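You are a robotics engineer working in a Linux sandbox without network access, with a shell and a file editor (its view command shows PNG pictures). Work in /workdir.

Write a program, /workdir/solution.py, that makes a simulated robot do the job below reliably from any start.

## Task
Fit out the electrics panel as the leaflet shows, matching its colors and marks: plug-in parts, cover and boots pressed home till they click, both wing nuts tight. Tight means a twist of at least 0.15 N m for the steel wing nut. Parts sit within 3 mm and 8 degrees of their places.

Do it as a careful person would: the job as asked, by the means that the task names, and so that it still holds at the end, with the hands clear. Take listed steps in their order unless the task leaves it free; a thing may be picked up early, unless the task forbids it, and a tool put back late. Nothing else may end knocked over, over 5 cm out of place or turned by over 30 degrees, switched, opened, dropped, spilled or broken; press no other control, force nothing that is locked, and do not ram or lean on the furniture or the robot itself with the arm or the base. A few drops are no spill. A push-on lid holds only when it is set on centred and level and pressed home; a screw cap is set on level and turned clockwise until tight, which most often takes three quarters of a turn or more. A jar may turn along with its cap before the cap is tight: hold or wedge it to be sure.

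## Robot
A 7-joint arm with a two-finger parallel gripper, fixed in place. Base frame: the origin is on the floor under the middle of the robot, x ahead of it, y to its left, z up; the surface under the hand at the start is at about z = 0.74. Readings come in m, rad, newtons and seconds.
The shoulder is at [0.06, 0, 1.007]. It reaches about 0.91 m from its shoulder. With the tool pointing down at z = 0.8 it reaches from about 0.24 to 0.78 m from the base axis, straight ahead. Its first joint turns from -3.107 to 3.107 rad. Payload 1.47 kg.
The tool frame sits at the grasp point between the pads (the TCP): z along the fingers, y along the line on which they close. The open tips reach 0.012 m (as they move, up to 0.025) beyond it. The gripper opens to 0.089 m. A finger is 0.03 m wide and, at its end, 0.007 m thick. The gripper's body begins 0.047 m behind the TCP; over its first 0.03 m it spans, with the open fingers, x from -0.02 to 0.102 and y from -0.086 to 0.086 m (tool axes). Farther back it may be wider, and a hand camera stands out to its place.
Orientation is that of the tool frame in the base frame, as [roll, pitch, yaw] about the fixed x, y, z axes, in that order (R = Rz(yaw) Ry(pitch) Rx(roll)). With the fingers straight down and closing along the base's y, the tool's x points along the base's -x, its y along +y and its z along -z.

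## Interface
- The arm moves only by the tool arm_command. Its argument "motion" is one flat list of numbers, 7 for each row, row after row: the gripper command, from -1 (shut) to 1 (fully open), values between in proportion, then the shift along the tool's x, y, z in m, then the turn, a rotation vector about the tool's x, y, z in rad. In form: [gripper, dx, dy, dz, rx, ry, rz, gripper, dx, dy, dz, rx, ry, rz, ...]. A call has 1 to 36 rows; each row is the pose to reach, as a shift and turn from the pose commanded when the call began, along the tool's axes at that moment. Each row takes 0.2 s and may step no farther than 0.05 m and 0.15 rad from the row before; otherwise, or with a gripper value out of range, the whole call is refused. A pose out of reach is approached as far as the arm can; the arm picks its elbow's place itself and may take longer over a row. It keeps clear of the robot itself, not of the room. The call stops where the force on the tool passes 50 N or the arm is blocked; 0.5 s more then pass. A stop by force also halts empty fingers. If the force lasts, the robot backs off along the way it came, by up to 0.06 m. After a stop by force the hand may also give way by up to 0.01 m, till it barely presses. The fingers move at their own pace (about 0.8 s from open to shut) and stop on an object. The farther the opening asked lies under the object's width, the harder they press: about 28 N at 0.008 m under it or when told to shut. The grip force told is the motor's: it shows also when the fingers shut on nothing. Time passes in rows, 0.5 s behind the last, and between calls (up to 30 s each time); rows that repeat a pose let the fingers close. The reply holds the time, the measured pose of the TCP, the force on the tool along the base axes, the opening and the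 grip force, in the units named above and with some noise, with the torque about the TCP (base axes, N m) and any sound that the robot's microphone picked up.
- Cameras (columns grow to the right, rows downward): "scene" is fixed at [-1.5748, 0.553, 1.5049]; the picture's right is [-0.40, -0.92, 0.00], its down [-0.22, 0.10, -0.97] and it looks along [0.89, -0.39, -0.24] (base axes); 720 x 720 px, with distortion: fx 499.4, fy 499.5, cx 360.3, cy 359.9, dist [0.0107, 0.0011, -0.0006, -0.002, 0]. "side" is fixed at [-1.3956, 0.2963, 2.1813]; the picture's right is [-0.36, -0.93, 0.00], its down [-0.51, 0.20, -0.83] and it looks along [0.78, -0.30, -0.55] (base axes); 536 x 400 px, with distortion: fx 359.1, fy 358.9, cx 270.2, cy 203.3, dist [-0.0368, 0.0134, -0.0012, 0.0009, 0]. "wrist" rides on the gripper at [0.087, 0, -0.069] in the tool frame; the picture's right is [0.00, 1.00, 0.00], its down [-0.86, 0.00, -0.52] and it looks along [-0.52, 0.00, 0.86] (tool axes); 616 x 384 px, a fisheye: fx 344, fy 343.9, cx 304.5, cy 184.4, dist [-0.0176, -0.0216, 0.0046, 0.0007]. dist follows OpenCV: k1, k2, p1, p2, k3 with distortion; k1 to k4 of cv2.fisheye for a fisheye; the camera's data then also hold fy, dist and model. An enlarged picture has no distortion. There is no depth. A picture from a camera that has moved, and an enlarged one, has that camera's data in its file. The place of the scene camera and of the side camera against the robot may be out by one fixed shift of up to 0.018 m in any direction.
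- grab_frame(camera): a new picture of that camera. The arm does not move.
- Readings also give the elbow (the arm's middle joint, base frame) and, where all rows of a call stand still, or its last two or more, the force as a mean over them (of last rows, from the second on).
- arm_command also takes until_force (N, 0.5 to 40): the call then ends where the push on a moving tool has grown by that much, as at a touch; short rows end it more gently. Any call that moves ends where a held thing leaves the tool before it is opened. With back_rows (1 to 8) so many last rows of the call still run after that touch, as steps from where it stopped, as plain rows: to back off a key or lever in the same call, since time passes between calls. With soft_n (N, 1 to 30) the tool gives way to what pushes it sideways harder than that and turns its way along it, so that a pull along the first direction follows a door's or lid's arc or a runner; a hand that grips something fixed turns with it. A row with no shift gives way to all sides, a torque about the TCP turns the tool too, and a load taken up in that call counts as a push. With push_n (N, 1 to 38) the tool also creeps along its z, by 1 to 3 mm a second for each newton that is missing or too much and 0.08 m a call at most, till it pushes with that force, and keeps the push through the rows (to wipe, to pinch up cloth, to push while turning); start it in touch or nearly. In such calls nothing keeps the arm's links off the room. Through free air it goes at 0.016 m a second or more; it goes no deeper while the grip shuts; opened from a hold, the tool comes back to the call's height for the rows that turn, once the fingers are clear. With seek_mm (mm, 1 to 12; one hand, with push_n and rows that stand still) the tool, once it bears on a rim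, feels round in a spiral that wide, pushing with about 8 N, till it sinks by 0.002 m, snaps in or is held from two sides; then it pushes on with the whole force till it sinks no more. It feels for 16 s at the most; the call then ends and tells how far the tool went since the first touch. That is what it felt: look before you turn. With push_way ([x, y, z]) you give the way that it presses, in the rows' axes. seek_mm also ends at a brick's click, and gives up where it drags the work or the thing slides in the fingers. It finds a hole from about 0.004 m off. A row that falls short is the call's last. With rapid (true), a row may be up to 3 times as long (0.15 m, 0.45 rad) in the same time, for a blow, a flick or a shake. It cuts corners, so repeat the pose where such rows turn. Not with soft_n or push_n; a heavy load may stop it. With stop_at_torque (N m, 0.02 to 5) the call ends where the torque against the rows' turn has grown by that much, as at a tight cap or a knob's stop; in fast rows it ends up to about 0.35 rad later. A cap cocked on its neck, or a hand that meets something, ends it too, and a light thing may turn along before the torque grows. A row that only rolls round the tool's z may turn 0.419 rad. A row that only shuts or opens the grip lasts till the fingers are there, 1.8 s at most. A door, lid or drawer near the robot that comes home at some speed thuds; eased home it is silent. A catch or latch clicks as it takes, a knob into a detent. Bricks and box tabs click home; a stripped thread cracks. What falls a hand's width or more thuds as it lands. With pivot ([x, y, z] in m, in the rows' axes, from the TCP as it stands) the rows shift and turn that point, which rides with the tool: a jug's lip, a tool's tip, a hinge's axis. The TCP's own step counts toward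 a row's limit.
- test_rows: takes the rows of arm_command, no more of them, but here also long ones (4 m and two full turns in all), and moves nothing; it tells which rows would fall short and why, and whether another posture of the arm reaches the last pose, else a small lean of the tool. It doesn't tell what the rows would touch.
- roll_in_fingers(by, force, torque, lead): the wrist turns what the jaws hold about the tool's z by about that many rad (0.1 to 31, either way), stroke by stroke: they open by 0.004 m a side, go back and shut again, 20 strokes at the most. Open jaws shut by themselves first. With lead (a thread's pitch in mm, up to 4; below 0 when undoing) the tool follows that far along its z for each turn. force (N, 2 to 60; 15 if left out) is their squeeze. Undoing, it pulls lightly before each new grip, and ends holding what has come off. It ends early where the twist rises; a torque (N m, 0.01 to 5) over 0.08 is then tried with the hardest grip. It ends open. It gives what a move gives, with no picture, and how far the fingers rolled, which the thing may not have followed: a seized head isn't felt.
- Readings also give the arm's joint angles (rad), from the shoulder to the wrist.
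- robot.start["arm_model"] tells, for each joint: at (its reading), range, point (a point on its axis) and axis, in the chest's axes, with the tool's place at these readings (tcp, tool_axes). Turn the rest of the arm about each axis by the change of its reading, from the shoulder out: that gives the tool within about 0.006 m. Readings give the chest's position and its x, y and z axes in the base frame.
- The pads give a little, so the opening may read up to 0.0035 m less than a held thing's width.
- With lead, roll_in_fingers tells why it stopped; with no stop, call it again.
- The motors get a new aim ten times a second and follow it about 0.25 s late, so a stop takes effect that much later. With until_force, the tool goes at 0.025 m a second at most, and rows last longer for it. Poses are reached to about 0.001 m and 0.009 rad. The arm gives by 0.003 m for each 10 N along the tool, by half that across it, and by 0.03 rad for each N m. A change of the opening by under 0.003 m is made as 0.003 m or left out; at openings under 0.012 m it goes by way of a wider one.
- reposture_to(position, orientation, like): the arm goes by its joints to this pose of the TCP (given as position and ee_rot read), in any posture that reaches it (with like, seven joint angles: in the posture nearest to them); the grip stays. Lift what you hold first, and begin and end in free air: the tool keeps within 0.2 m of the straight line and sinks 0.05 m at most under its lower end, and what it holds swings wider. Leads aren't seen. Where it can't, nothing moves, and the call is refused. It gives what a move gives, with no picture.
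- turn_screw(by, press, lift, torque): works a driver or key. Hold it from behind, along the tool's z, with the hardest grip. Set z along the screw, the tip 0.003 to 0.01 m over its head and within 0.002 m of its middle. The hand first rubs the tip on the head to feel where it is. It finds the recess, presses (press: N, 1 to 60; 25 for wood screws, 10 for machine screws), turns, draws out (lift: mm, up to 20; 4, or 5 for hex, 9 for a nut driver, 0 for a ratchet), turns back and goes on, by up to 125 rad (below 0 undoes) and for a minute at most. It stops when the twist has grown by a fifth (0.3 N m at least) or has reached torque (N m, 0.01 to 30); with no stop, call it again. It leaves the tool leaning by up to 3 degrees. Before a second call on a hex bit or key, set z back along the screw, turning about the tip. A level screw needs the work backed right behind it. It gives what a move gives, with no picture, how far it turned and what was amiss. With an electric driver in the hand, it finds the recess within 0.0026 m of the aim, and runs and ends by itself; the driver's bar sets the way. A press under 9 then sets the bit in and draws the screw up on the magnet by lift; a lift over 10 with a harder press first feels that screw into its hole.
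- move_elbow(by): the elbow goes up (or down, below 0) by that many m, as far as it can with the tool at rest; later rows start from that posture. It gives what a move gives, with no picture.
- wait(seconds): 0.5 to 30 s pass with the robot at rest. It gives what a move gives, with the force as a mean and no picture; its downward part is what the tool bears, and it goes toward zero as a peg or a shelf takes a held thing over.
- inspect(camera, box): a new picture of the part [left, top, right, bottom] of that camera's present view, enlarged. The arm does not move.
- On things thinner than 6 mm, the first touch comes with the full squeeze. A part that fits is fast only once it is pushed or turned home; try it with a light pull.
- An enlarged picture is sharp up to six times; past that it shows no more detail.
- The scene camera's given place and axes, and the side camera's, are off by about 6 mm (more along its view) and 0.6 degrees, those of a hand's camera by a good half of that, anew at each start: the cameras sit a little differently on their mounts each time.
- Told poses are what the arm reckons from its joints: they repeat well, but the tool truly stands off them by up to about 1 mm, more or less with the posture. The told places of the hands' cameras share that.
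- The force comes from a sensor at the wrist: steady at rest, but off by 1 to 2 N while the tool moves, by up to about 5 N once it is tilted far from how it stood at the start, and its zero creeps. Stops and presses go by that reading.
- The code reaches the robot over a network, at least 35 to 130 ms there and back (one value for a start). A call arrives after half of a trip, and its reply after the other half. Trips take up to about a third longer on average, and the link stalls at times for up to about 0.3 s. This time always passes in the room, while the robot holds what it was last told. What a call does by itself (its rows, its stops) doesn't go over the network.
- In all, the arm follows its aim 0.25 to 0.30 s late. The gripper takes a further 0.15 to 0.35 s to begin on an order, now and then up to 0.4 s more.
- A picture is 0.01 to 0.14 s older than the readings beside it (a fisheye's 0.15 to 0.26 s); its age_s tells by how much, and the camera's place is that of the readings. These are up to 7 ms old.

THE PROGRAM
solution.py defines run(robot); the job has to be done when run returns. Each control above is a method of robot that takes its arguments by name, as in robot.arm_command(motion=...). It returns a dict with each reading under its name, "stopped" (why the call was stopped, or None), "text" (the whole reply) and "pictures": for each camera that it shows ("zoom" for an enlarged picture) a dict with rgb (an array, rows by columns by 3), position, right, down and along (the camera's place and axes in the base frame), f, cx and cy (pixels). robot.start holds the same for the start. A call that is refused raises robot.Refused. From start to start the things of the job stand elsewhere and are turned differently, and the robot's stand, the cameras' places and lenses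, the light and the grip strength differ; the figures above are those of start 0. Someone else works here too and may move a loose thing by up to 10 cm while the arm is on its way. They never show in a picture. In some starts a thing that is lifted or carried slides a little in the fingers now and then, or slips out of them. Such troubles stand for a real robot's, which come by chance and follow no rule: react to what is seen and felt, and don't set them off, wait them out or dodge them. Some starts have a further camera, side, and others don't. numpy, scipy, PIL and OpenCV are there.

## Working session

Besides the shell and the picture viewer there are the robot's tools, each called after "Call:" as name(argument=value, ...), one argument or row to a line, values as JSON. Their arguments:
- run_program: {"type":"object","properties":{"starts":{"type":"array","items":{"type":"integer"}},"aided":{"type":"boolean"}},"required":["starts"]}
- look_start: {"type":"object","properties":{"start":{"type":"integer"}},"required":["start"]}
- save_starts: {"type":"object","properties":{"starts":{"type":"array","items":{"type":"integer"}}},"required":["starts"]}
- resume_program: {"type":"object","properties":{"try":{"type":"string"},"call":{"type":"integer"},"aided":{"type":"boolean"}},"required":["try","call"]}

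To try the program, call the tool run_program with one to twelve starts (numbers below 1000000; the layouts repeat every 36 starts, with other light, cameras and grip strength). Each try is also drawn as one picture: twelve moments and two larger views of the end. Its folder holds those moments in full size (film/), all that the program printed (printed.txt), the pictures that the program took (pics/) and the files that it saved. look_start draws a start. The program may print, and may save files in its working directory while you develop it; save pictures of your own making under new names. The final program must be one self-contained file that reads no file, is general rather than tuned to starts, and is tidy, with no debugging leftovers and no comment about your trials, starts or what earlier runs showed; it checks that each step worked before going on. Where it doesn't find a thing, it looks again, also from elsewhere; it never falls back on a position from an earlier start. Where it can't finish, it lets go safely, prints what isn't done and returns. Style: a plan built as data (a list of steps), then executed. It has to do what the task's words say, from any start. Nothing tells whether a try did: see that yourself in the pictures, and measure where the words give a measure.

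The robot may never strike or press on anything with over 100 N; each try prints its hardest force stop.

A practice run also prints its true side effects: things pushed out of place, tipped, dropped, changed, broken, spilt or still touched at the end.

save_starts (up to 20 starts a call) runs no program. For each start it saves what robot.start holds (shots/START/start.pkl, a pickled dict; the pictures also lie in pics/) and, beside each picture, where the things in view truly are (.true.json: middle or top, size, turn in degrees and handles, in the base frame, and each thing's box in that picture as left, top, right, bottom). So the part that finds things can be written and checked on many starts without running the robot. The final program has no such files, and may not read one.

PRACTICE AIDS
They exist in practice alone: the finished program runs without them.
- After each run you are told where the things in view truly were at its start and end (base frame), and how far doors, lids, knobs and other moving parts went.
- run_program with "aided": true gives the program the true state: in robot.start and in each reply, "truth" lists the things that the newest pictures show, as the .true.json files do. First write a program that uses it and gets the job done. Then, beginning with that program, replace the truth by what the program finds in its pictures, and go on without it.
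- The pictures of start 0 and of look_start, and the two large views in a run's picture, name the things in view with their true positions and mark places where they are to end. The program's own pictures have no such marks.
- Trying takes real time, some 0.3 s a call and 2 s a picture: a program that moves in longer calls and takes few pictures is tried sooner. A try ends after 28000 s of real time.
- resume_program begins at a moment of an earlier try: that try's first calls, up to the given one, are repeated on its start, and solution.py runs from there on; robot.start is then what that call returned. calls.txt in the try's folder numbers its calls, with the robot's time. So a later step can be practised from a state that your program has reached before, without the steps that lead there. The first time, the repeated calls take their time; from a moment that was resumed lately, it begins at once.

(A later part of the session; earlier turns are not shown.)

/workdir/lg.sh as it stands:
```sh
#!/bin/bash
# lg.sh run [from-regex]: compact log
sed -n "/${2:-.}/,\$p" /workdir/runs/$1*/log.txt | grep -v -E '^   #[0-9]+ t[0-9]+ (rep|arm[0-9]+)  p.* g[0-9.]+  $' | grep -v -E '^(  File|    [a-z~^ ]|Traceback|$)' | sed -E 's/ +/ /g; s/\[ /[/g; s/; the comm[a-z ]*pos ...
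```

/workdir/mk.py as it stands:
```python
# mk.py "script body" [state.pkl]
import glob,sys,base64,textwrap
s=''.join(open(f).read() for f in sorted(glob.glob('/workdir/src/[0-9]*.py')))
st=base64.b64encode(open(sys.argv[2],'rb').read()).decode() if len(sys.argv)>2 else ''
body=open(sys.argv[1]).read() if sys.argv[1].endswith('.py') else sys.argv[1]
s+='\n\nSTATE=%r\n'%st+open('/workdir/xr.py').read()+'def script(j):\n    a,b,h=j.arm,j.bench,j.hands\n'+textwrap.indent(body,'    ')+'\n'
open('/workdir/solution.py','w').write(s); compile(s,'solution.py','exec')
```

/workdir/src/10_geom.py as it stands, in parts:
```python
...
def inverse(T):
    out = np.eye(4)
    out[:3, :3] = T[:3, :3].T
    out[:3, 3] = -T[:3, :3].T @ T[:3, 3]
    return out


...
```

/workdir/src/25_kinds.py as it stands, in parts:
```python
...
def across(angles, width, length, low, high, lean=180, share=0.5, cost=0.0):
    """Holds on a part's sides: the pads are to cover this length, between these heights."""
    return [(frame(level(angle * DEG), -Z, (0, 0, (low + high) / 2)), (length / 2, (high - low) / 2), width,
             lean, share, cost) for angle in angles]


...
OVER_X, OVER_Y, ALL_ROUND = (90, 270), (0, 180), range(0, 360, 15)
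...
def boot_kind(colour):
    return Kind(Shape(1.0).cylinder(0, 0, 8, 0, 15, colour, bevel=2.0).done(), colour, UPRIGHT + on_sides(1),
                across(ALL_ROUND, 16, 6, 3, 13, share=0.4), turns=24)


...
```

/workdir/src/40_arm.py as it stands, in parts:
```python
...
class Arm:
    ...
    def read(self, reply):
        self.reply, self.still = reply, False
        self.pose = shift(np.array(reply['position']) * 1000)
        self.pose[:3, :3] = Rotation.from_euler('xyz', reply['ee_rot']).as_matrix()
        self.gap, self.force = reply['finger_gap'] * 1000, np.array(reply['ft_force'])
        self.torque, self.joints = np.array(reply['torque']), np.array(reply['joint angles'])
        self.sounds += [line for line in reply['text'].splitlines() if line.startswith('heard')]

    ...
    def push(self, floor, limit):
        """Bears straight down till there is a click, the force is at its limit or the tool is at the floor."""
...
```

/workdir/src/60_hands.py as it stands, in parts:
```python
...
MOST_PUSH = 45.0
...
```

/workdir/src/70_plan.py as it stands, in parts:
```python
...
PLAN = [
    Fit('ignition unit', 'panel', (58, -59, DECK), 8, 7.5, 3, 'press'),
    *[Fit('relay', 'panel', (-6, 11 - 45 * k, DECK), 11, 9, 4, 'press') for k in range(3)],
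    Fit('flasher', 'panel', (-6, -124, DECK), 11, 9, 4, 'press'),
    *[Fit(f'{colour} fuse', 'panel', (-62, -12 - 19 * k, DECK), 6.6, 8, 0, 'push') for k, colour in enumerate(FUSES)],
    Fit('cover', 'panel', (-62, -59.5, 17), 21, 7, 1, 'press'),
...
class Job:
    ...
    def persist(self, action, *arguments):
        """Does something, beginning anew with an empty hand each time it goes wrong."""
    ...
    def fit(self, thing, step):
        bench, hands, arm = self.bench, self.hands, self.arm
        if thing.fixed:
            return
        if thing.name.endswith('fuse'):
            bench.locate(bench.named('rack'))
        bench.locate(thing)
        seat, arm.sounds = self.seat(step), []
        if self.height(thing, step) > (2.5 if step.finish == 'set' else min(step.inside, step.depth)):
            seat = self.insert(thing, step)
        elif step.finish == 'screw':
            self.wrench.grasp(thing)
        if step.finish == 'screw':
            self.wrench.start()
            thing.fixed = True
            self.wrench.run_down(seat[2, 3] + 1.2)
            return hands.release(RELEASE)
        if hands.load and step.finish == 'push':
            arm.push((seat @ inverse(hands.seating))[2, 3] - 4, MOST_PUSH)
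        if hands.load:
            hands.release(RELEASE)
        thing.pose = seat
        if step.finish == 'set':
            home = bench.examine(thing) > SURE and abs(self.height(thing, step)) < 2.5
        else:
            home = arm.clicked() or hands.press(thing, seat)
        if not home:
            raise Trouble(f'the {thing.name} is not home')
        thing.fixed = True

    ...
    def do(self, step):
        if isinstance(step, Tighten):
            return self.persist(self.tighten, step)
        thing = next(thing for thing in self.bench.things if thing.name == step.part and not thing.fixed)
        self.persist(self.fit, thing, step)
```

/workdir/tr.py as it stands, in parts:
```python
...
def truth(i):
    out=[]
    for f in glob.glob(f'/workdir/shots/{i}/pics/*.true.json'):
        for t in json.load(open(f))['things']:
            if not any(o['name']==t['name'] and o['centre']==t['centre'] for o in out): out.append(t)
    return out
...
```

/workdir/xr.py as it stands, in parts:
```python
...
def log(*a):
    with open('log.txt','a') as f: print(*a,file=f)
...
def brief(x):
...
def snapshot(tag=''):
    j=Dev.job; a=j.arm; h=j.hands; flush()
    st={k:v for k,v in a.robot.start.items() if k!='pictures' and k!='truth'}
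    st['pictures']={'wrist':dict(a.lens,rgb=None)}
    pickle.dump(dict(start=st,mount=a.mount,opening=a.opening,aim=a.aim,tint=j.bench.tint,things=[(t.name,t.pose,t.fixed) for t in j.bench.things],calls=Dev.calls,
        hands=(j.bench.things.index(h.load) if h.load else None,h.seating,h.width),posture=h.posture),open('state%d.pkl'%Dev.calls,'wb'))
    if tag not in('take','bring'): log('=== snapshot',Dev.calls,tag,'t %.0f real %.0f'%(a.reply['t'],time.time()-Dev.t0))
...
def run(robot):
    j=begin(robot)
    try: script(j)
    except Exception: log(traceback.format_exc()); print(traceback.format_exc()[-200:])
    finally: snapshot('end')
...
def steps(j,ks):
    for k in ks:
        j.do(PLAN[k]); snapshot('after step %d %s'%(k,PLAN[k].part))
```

Call:
resume_program(
  try="040_start1",
  call=1003,
  aided=true,
)

```text
start 1: the program ran to its end; ended at 1702 s after 125 calls; force stops 1, the hardest at 50 N; side effects: none; picture: runs/041_start1/film.png
truly, at the start (base frame, m): battery pad middle [0.507, 0.358, 0.758], turned -92.0 degrees; small battery middle [0.563, 0.208, 0.786], turned -113.0 degrees; hold-down bar middle [0.504, 0.292, 0.758], turned -92.0 degrees; steel wing nut middle [0.309, 0.287, 0.746], turned 128.0 degrees; red terminal boot middle [0.396, 0.163, 0.747], turned 134.0 degrees; steel wing nut middle [0.299, 0.011, 0.746], turned 117.0 degrees; black terminal boot middle [0.33, 0.398, 0.747], turned -21.0 degrees; beige fuse middle [0.634, -0.175, 0.743], turned 16.0 degrees; red fuse middle [0.481, -0.365, 0.743], turned 152.0 degrees; blue fuse middle [0.423, -0.449, 0.743], turned -61.0 degrees; yellow fuse middle [0.29, -0.052, 0.743], turned 4.0 degrees; white fuse middle [0.374, -0.133, 0.749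], turned -142.0 degrees; green fuse middle [0.504, -0.165, 0.749], turned -115.0 degrees; relay middle [0.398, -0.276, 0.754], turned 54.0 degrees; relay middle [0.573, -0.24, 0.754], turned -140.0 degrees; relay middle [0.371, -0.514, 0.754], turned 125.0 degrees
truly, at the end (base frame, m): battery pad middle [0.471, 0.062, 0.749], turned -90.0 degrees; small battery middle [0.471, 0.061, 0.798], turned -90.0 degrees; hold-down bar middle [0.471, 0.063, 0.84], turned 90.0 degrees; steel wing nut middle [0.4, 0.062, 0.851], turned -49.0 degrees; red terminal boot middle [0.509, 0.042, 0.844], turned -121.0 degrees; steel wing nut middle [0.54, 0.062, 0.851], turned 150.0 degrees; black terminal boot middle [0.433, 0.042, 0.844], turned -11.0 degrees; beige fuse middle [0.634, -0.175, 0.743], turned 16.0 degrees; red fuse middle [0.481, -0.365, 0.743], turned 152.0 degrees; yellow fuse middle [0.29, -0.052, 0.743], turned 4.0 degrees; relay middle [0.464, -0.022, 0.773], turned -90.0 degrees; relay middle [0.464, -0.067, 0.773], turned -90.0 degrees; relay middle [0.464, -0.112, 0.773], turned -90.0 degrees; flasher middle [0.464, -0.157, 0.776], turned -88.0 degrees; ignition unit middle [0.528, -0.092, 0.772], turned -90.0 degrees; fuse cover middle [0.408, -0.092, 0.77], turned -90.0 degrees
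```

```bash
cd /workdir && ./lg.sh 041 | tail -70
```

```text
 #1009 t1545 arm3 {'until_force': 6} p[-69.8 94.4 137.9] F[-0.3 0. 0. ] M[-0.01 -0.03 0.01] g16.0 
tighten() -> None cpu0.0
=== snapshot 1014 after step 19 wing nut t 1552 real 18
 #1018 t1557 arm3 {'until_force': 6} p[68.7 94.8 138.2] F[-0.2 0. 0.1] M[-0.01 -0.02 0.03] g16.0 
tighten() -> None cpu0.0
=== snapshot 1023 after step 20 wing nut t 1564 real 31
examine(red boot) -> 0.62 p[-74.3 195.3 0.2] r[0.3 -0. -3.1] TRUE[-0.8 0.4 -0.6] tilt0 cpu0.6
next_move(red boot) -> move 0.5 w16 -> L0 p[38.5 75.5 95.9] r[0. -0. 105.] cpu1.8
 #1035 t1584 arm6 {'until_force': 6} p[-81.6 197.4 27.6] F[-0.1 -0.1 -0.1] M[0.01 -0.01 0.02] g24.9 
take(red boot) -> None pick L0 cpu0.3
bring() -> p[38.5 75.1 95.9] r[0. -0. 104.9] in-hand change p[-0. 0. -0.] r[-0. -0. 0.] kept 0.28 slid 0.31 TRUE[-0.6 -0.9 0. ] tilt0 cpu0.7
 #1045 t1598 arm5 {'until_force': 8} p[39.5 66.6 132. ] F[-0.1 -0.1 -0.2] M[0. -0.01 0.02] g16.0 row 5: FORCE 
lower() -> 8.58 cpu0.0
 #1071 t1629 arm8 {'until_force': 4} p[38.5 75. 137.3] F[-0.3 -0.4 0.7] M[0.04 0. 0.01] g0.0 row 8: FORCE 
 #1078 t1637 arm2 p[38.6 75.3 135.7] F[-6.4 -0.6 22. ] M[0.03 0.2 -0.01] g0.0 heard: snap
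press(red boot) -> True cpu0.1
=== snapshot 1081 after step 21 red boot t 1640 real 151
examine(black boot) -> 0.68 p[-140.3 430.4 0.4] r[0.3 0.1 2.3] TRUE[-1.2 0.1 -0.6] tilt0 cpu0.4
next_move(black boot) -> move 0.5 w16 -> L0 p[-37.5 75.5 96. ] r[0. -0. 75.] cpu1.6
 #1093 t1659 arm6 {'until_force': 6} p[-144.6 428.3 26.9] F[0. 0. -0.1] M[0. 0. 0.01] g24.9 
take(black boot) -> None pick L0 cpu0.2
bring() -> p[-37.3 75.1 96. ] r[0. -0. 75.] in-hand change p[-0. 0. -0.] r[0. 0. 0.] kept 0.40 slid 0.45 TRUE[-0.4 -1.6 -0.7] tilt0 cpu0.7
 #1103 t1672 arm5 {'until_force': 8} p[-37.6 69.8 129.4] F[-0.5 -0.1 0.7] M[0.02 0. 0. ] g16.0 row 5: FORCE 
lower() -> 6.95 cpu0.0
 #1112 t1682 arm2 p[-38.1 69.9 121.9] F[-0.3 0.1 0.6] M[0.01 0.01 0.02] g16.0 row 2: the force on the tool passed its limit at 50 N (the readings are from after the stop) 
 #1120 t1693 arm8 {'until_force': 4} p[-36.2 74.8 137.3] F[-0.3 -0.2 0.5] M[0.03 -0.01 0.01] g0.0 row 8: FORCE 
 #1125 t1699 arm2 p[-35.8 74.5 135.8] F[-5.2 -0.9 16. ] M[0.01 0.15 0.01] g0.0 heard: snap
press(black boot) -> True cpu0.1
=== snapshot 1128 after step 22 black boot t 1702 real 237
=== snapshot 1128 end t 1702 real 237
```

```bash
cd /workdir && sed -n '/lower() -> 8.58/,/press(red/p;/lower() -> 6.95/,/press(black/p' runs/041_start1/log.txt | sed -E 's/ +/ /g; s/\[ /[/g' | cut -c1-130; ls runs/041_start1/v*.jpg
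```

```text
lower() -> 8.58 cpu0.0
 #1047 t1600 arm2 p[39.6 66.7 131.8] F[-1.7 0. 3.6] M[0.03 0.05 0.03] g16.0 
 #1048 t1601 arm2 p[39.6 67. 131.6] F[-2.7 -0.1 8.3] M[0.08 0.11 0.04] g16.0 
 #1049 t1602 arm2 p[39.7 67. 131.5] F[-4.8 -0.8 12.4] M[0.12 0.18 0.06] g16.0 
 #1050 t1604 arm2 p[39.5 67. 131. ] F[-4.5 -0.5 14.9] M[0.12 0.16 0.06] g16.0 
 #1051 t1605 arm2 p[39.6 67. 130.7] F[-6. -0.7 18.2] M[0.14 0.23 0.07] g16.0 
 #1052 t1606 arm2 p[39.8 66.9 130.4] F[-6.2 -0.7 21.7] M[0.16 0.23 0.07] g16.0 
 #1053 t1607 arm2 p[39.7 66.7 129.4] F[-5.2 -0.8 22.4] M[0.17 0.23 0.07] g16.0 
 #1054 t1608 arm2 p[37.7 66.7 121.8] F[-2.5 0.6 14.6] M[0.05 0.2 0.02] g15.7 
 #1055 t1609 arm2 p[37.8 66.7 121.7] F[-4.1 -0.3 18.1] M[0.05 0.28 0.03] g15.7 
 #1056 t1610 arm2 p[37.7 66.7 121.7] F[-4.8 -0.2 23. ] M[0.06 0.37 0.03] g15.7 
 #1057 t1611 arm2 p[37.8 66.6 121.6] F[-6.7 -0.7 27.1] M[0.11 0.45 0.02] g15.7 
 #1058 t1612 arm2 p[37.8 66.6 121.6] F[-7.3 -0.6 31.9] M[0.11 0.53 0.02] g15.7 
 #1059 t1613 arm2 p[37.7 66.6 121.6] F[-6.9 -0.3 34.9] M[0.09 0.6 0.03] g15.7 
 #1060 t1614 arm2 p[37.7 66.6 121.6] F[-6.5 -0.2 37.8] M[0.1 0.62 0.02] g15.7 
 #1061 t1616 arm2 p[37.6 66.6 121.6] F[-5.9 -1.4 40.6] M[0.06 0.63 0.07] g15.7 
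 #1062 t1617 arm2 p[37.6 66.6 121.6] F[-4.7 -1.3 41.7] M[0.07 0.63 0.06] g15.7 
 #1063 t1618 arm2 p[37.6 66.5 121.6] F[-6.9 -0.2 45.6] M[0.12 0.68 0.03] g15.7 
 #1065 t1620 arm2 p[38.3 67. 122. ] F[-2.9 -0.6 2.4] M[0.03 0.05 0.03] g15.7 
 #1066 t1622 arm2 p[38.3 67. 122.2] F[-0.1 -0.3 -0.3] M[0.04 0. 0.02] g22.7 
 #1067 t1623 arm3 p[38.6 66.7 157. ] F[0.2 -0.2 -0.2] M[0.03 0.03 0.01] g22.7 
 #1068 t1625 arm2 p[38.4 67. 155.9] F[-0.2 -0.2 -0.3] M[0.01 -0.03 0.01] g0.0 
 #1069 t1626 rep p[39. 75.1 158.8] F[0. -0.1 -0.1] M[0.01 0. 0. ] g0.0 
 #1070 t1627 arm1 p[38.9 75.2 150.5] F[-0.1 -0.2 -0.1] M[0.02 -0.02 0.03] g0.0 
 #1071 t1629 arm8 {'until_force': 4} p[38.5 75. 137.3] F[-0.3 -0.4 0.7] M[0.04 0. 0.01] g0.0 stopped in row 8: FORCE 
 #1073 t1631 arm2 p[38.9 75.1 137.2] F[-0.9 -0.4 3.2] M[0.05 0.05 0.01] g0.0 
 #1074 t1632 arm2 p[38.9 75.1 137. ] F[-2.3 -0.2 8.2] M[0. 0.08 0.01] g0.0 
 #1075 t1634 arm2 p[39. 75.1 136.9] F[-4.2 -0.5 12.1] M[0.01 0.12 0.01] g0.0 
 #1076 t1635 arm2 p[39. 75.1 136.8] F[-4.2 -0.4 15. ] M[0. 0.13 0.01] g0.0 
 #1077 t1636 arm2 p[39.2 75.3 136.5] F[-5.6 -0.6 18.4] M[0.02 0.17 0.01] g0.0 
 #1078 t1637 arm2 p[38.6 75.3 135.7] F[-6.4 -0.6 22. ] M[0.03 0.2 -0.01] g0.0 heard: snap
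 #1080 t1639 arm1 p[38.5 75.3 136. ] F[1.3 -0.1 2. ] M[0.04 -0.02 0.01] g0.0 
 #1081 t1640 arm2 p[37.7 75.3 169.5] F[0.3 -0.2 -0.3] M[0.02 0.05 0.01] g0.0 
press(red boot) -> True cpu0.1
lower() -> 6.95 cpu0.0
 #1105 t1675 arm2 p[-37.3 69.7 129.5] F[-2.4 1.2 4.3] M[0.14 0.06 0.01] g16.0 
 #1106 t1676 arm2 p[-37.4 69.8 129.4] F[-3.2 -0.6 9.8] M[0.1 0.11 0.02] g16.0 
 #1107 t1677 arm2 p[-37.4 69.8 129.3] F[-5.3 -0.7 14.2] M[0.1 0.19 0.04] g16.0 
 #1108 t1678 arm2 p[-37.4 69.8 129. ] F[-4.8 -0.7 16.9] M[0.13 0.19 0.03] g16.0 
 #1109 t1679 arm2 p[-37.2 70. 128.5] F[-4.9 -0.6 20.4] M[0.14 0.2 0.02] g16.0 
 #1110 t1680 arm2 p[-37.3 70. 127.1] F[-5.6 -0.8 22. ] M[0.15 0.23 0.05] g16.0 
 #1111 t1681 arm2 p[-37.7 69.9 124.6] F[-4.1 -0.3 21.2] M[0.12 0.14 0.03] g16.0 
 #1112 t1682 arm2 p[-38.1 69.9 121.9] F[-0.3 0.1 0.6] M[0.01 0.01 0.02] g16.0 stopped in row 2: the force on the tool passed its l
 #1114 t1684 arm1 p[-38. 69.7 121.9] F[-0.2 -0.2 0.7] M[0.04 0. 0.01] g16.0 
 #1115 t1686 arm2 p[-37. 68.9 122.1] F[0.6 -1.6 2.5] M[0.01 0.01 0.03] g22.7 
 #1116 t1687 arm3 p[-37.7 69.5 156.8] F[-0.3 -0.2 -0.1] M[0.03 -0.03 0.01] g22.7 
 #1117 t1689 arm2 p[-37.6 69.5 156.7] F[-0.3 -0.3 -0.2] M[0.04 -0.03 0.02] g0.0 
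 #1118 t1690 rep p[-37.1 75.3 158.9] F[-0.2 -0.2 -0.2] M[0.03 -0.02 0.01] g0.0 
 #1119 t1691 arm1 p[-37.8 75.2 150.4] F[-0.3 -0.4 0.3] M[0.04 -0.04 0.02] g0.0 
 #1120 t1693 arm8 {'until_force': 4} p[-36.2 74.8 137.3] F[-0.3 -0.2 0.5] M[0.03 -0.01 0.01] g0.0 stopped in row 8: FORCE 
 #1122 t1695 arm2 p[-35.7 74.7 137.2] F[-1.1 -0.6 3.6] M[0.02 0.01 0.02] g0.0 
 #1123 t1696 arm2 p[-35.7 74.6 136.8] F[-3.2 -0.8 9.6] M[0.05 0.08 0.02] g0.0 
 #1124 t1698 arm2 p[-35.4 74.7 136.6] F[-3.7 -2.3 12.7] M[-0.02 0.11 0.02] g0.0 
 #1125 t1699 arm2 p[-35.8 74.5 135.8] F[-5.2 -0.9 16. ] M[0.01 0.15 0.01] g0.0 heard: snap
 #1127 t1701 arm1 p[-36.3 74.7 136. ] F[0.4 -2.2 2.6] M[0.01 -0.01 0.02] g0.0 
 #1128 t1702 arm2 p[-37.8 74.7 169.3] F[-0.1 -0.1 0.1] M[0.02 0.01 0. ] g0.0 
press(black boot) -> True cpu0.1
runs/041_start1/v1026.jpg
runs/041_start1/v1029.jpg
runs/041_start1/v1033.jpg
runs/041_start1/v1042.jpg
runs/041_start1/v1043.jpg
runs/041_start1/v1084.jpg
runs/041_start1/v1087.jpg
runs/041_start1/v1091.jpg
runs/041_start1/v1100.jpg
runs/041_start1/v1101.jpg
```

```bash
cd /workdir && cat tr.py t23.py | cut -c1-220; python3 -c "
from tr import truth
for t in truth(1)[:30]: print({k:v for k,v in t.items() if k not in ('box','handles')})
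" | cut -c1-220 | head -5
```

```text
import json,glob,sys
def truth(i):
    out=[]
    for f in glob.glob(f'/workdir/shots/{i}/pics/*.true.json'):
        for t in json.load(open(f))['things']:
            if not any(o['name']==t['name'] and o['centre']==t['centre'] for o in out): out.append(t)
    return out
if __name__=='__main__':
    for i in map(int,sys.argv[1:]):
        print('start',i)
        for t in truth(i): print('  ',{k:v for k,v in t.items() if k!='box'})
from dev import *
j=state('runs/027_start1/state460.pkl'); b=j.bench; P=b.panel.pose
for t in b.things: print(t.name, t.fixed, None if t.pose is None else show(inverse(P)@t.pose))
th=[t for t in b.things if t.name=='pad'][0]
start,=j.planner.spots(th,[b.grounded(th)]); goal,=j.planner.spots(th,[P@shift(0,95,6)],RELEASE)
for i,g in enumerate(start.grips):
    print(i,round(g.turn/DEG),len(g.shifts[0]),np.isfinite(start.tightness(i)).sum(),np.isfinite(goal.tightness(i)).sum())
g=start.grips[2]; print(g.shifts[0][:,2].min(),g.shifts[0][:,2].max())
print('---')
for p in (0,3,6,9,12):
    goal,=j.planner.spots(th,[P@shift(0,95,6+p)],RELEASE); m=link(start,[goal]); print(p,m.cost,m.spot and show(m.hold))
{'name': 'battery pad', 'centre': [0.507, 0.358, 0.758], 'size': [0.057, 0.111, 0.006], 'yaw': -92.0, 'tilt': 0, 'foot_top_z': [0.755, 0.761]}
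{'name': 'small battery', 'centre': [0.563, 0.208, 0.786], 'size': [0.058, 0.112, 0.093], 'yaw': -113.0, 'tilt': 0, 'foot_top_z': [0.74, 0.833]}
{'name': 'hold-down bar', 'centre': [0.504, 0.292, 0.758], 'size': [0.018, 0.164, 0.006], 'yaw': -92.0, 'tilt': 0, 'foot_top_z': [0.755, 0.761]}
{'name': 'steel wing nut', 'centre': [0.309, 0.287, 0.746], 'size': [0.034, 0.013, 0.017], 'yaw': 128.0, 'tilt': 90, 'foot_top_z': [0.74, 0.753]}
{'name': 'red terminal boot', 'centre': [0.396, 0.163, 0.747], 'size': [0.016, 0.016, 0.015], 'yaw': 134.0, 'tilt': 0, 'foot_top_z': [0.74, 0.755]}
```

```bash
cd /workdir && python3 - <<'EOF'
def rep(a,b):
    global s
    assert s.count(a)==1,a
    s=s.replace(a,b)
s=open('src/25_kinds.py').read()
rep("across(ALL_ROUND, 16, 6, 3, 13, share=0.4)","across(ALL_ROUND, 16, 6, 7, 13, share=0.6)")
open('src/25_kinds.py','w').write(s)
s=open('src/70_plan.py').read()
rep("arm.push((seat @ inverse(hands.seating))[2, 3] - 4, MOST_PUSH)","arm.push(arm.pose[2, 3] - 3.5, MOST_PUSH)")
open('src/70_plan.py','w').write(s)
s=open('xr.py').read()
rep("TRIES=2\n","TRIES=4\n")
rep('''        j.do(PLAN[k]); snapshot('after step %d %s'%(k,PLAN[k].part))
''','''        try: j.do(PLAN[k])
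        except Trouble as e: log('STEP FAILED',k,PLAN[k].part,e); print('FAILED',k,PLAN[k].part)
        snapshot('after step %d %s'%(k,PLAN[k].part))
def whole(j):
    j.persist(j.prepare); snapshot('prepared')
    for t in j.bench.things: log('   ',brief(t))
    steps(j,range(len(PLAN)))
def print(*a): log('PRINT',*a)
''')
rep("except Exception: log(traceback.format_exc()); print(traceback.format_exc()[-200:])","except Exception: log(traceback.format_exc())")
open('xr.py','w').write(s)
EOF
python3 mk.py "whole(j)"
```

```text
(no output)
```

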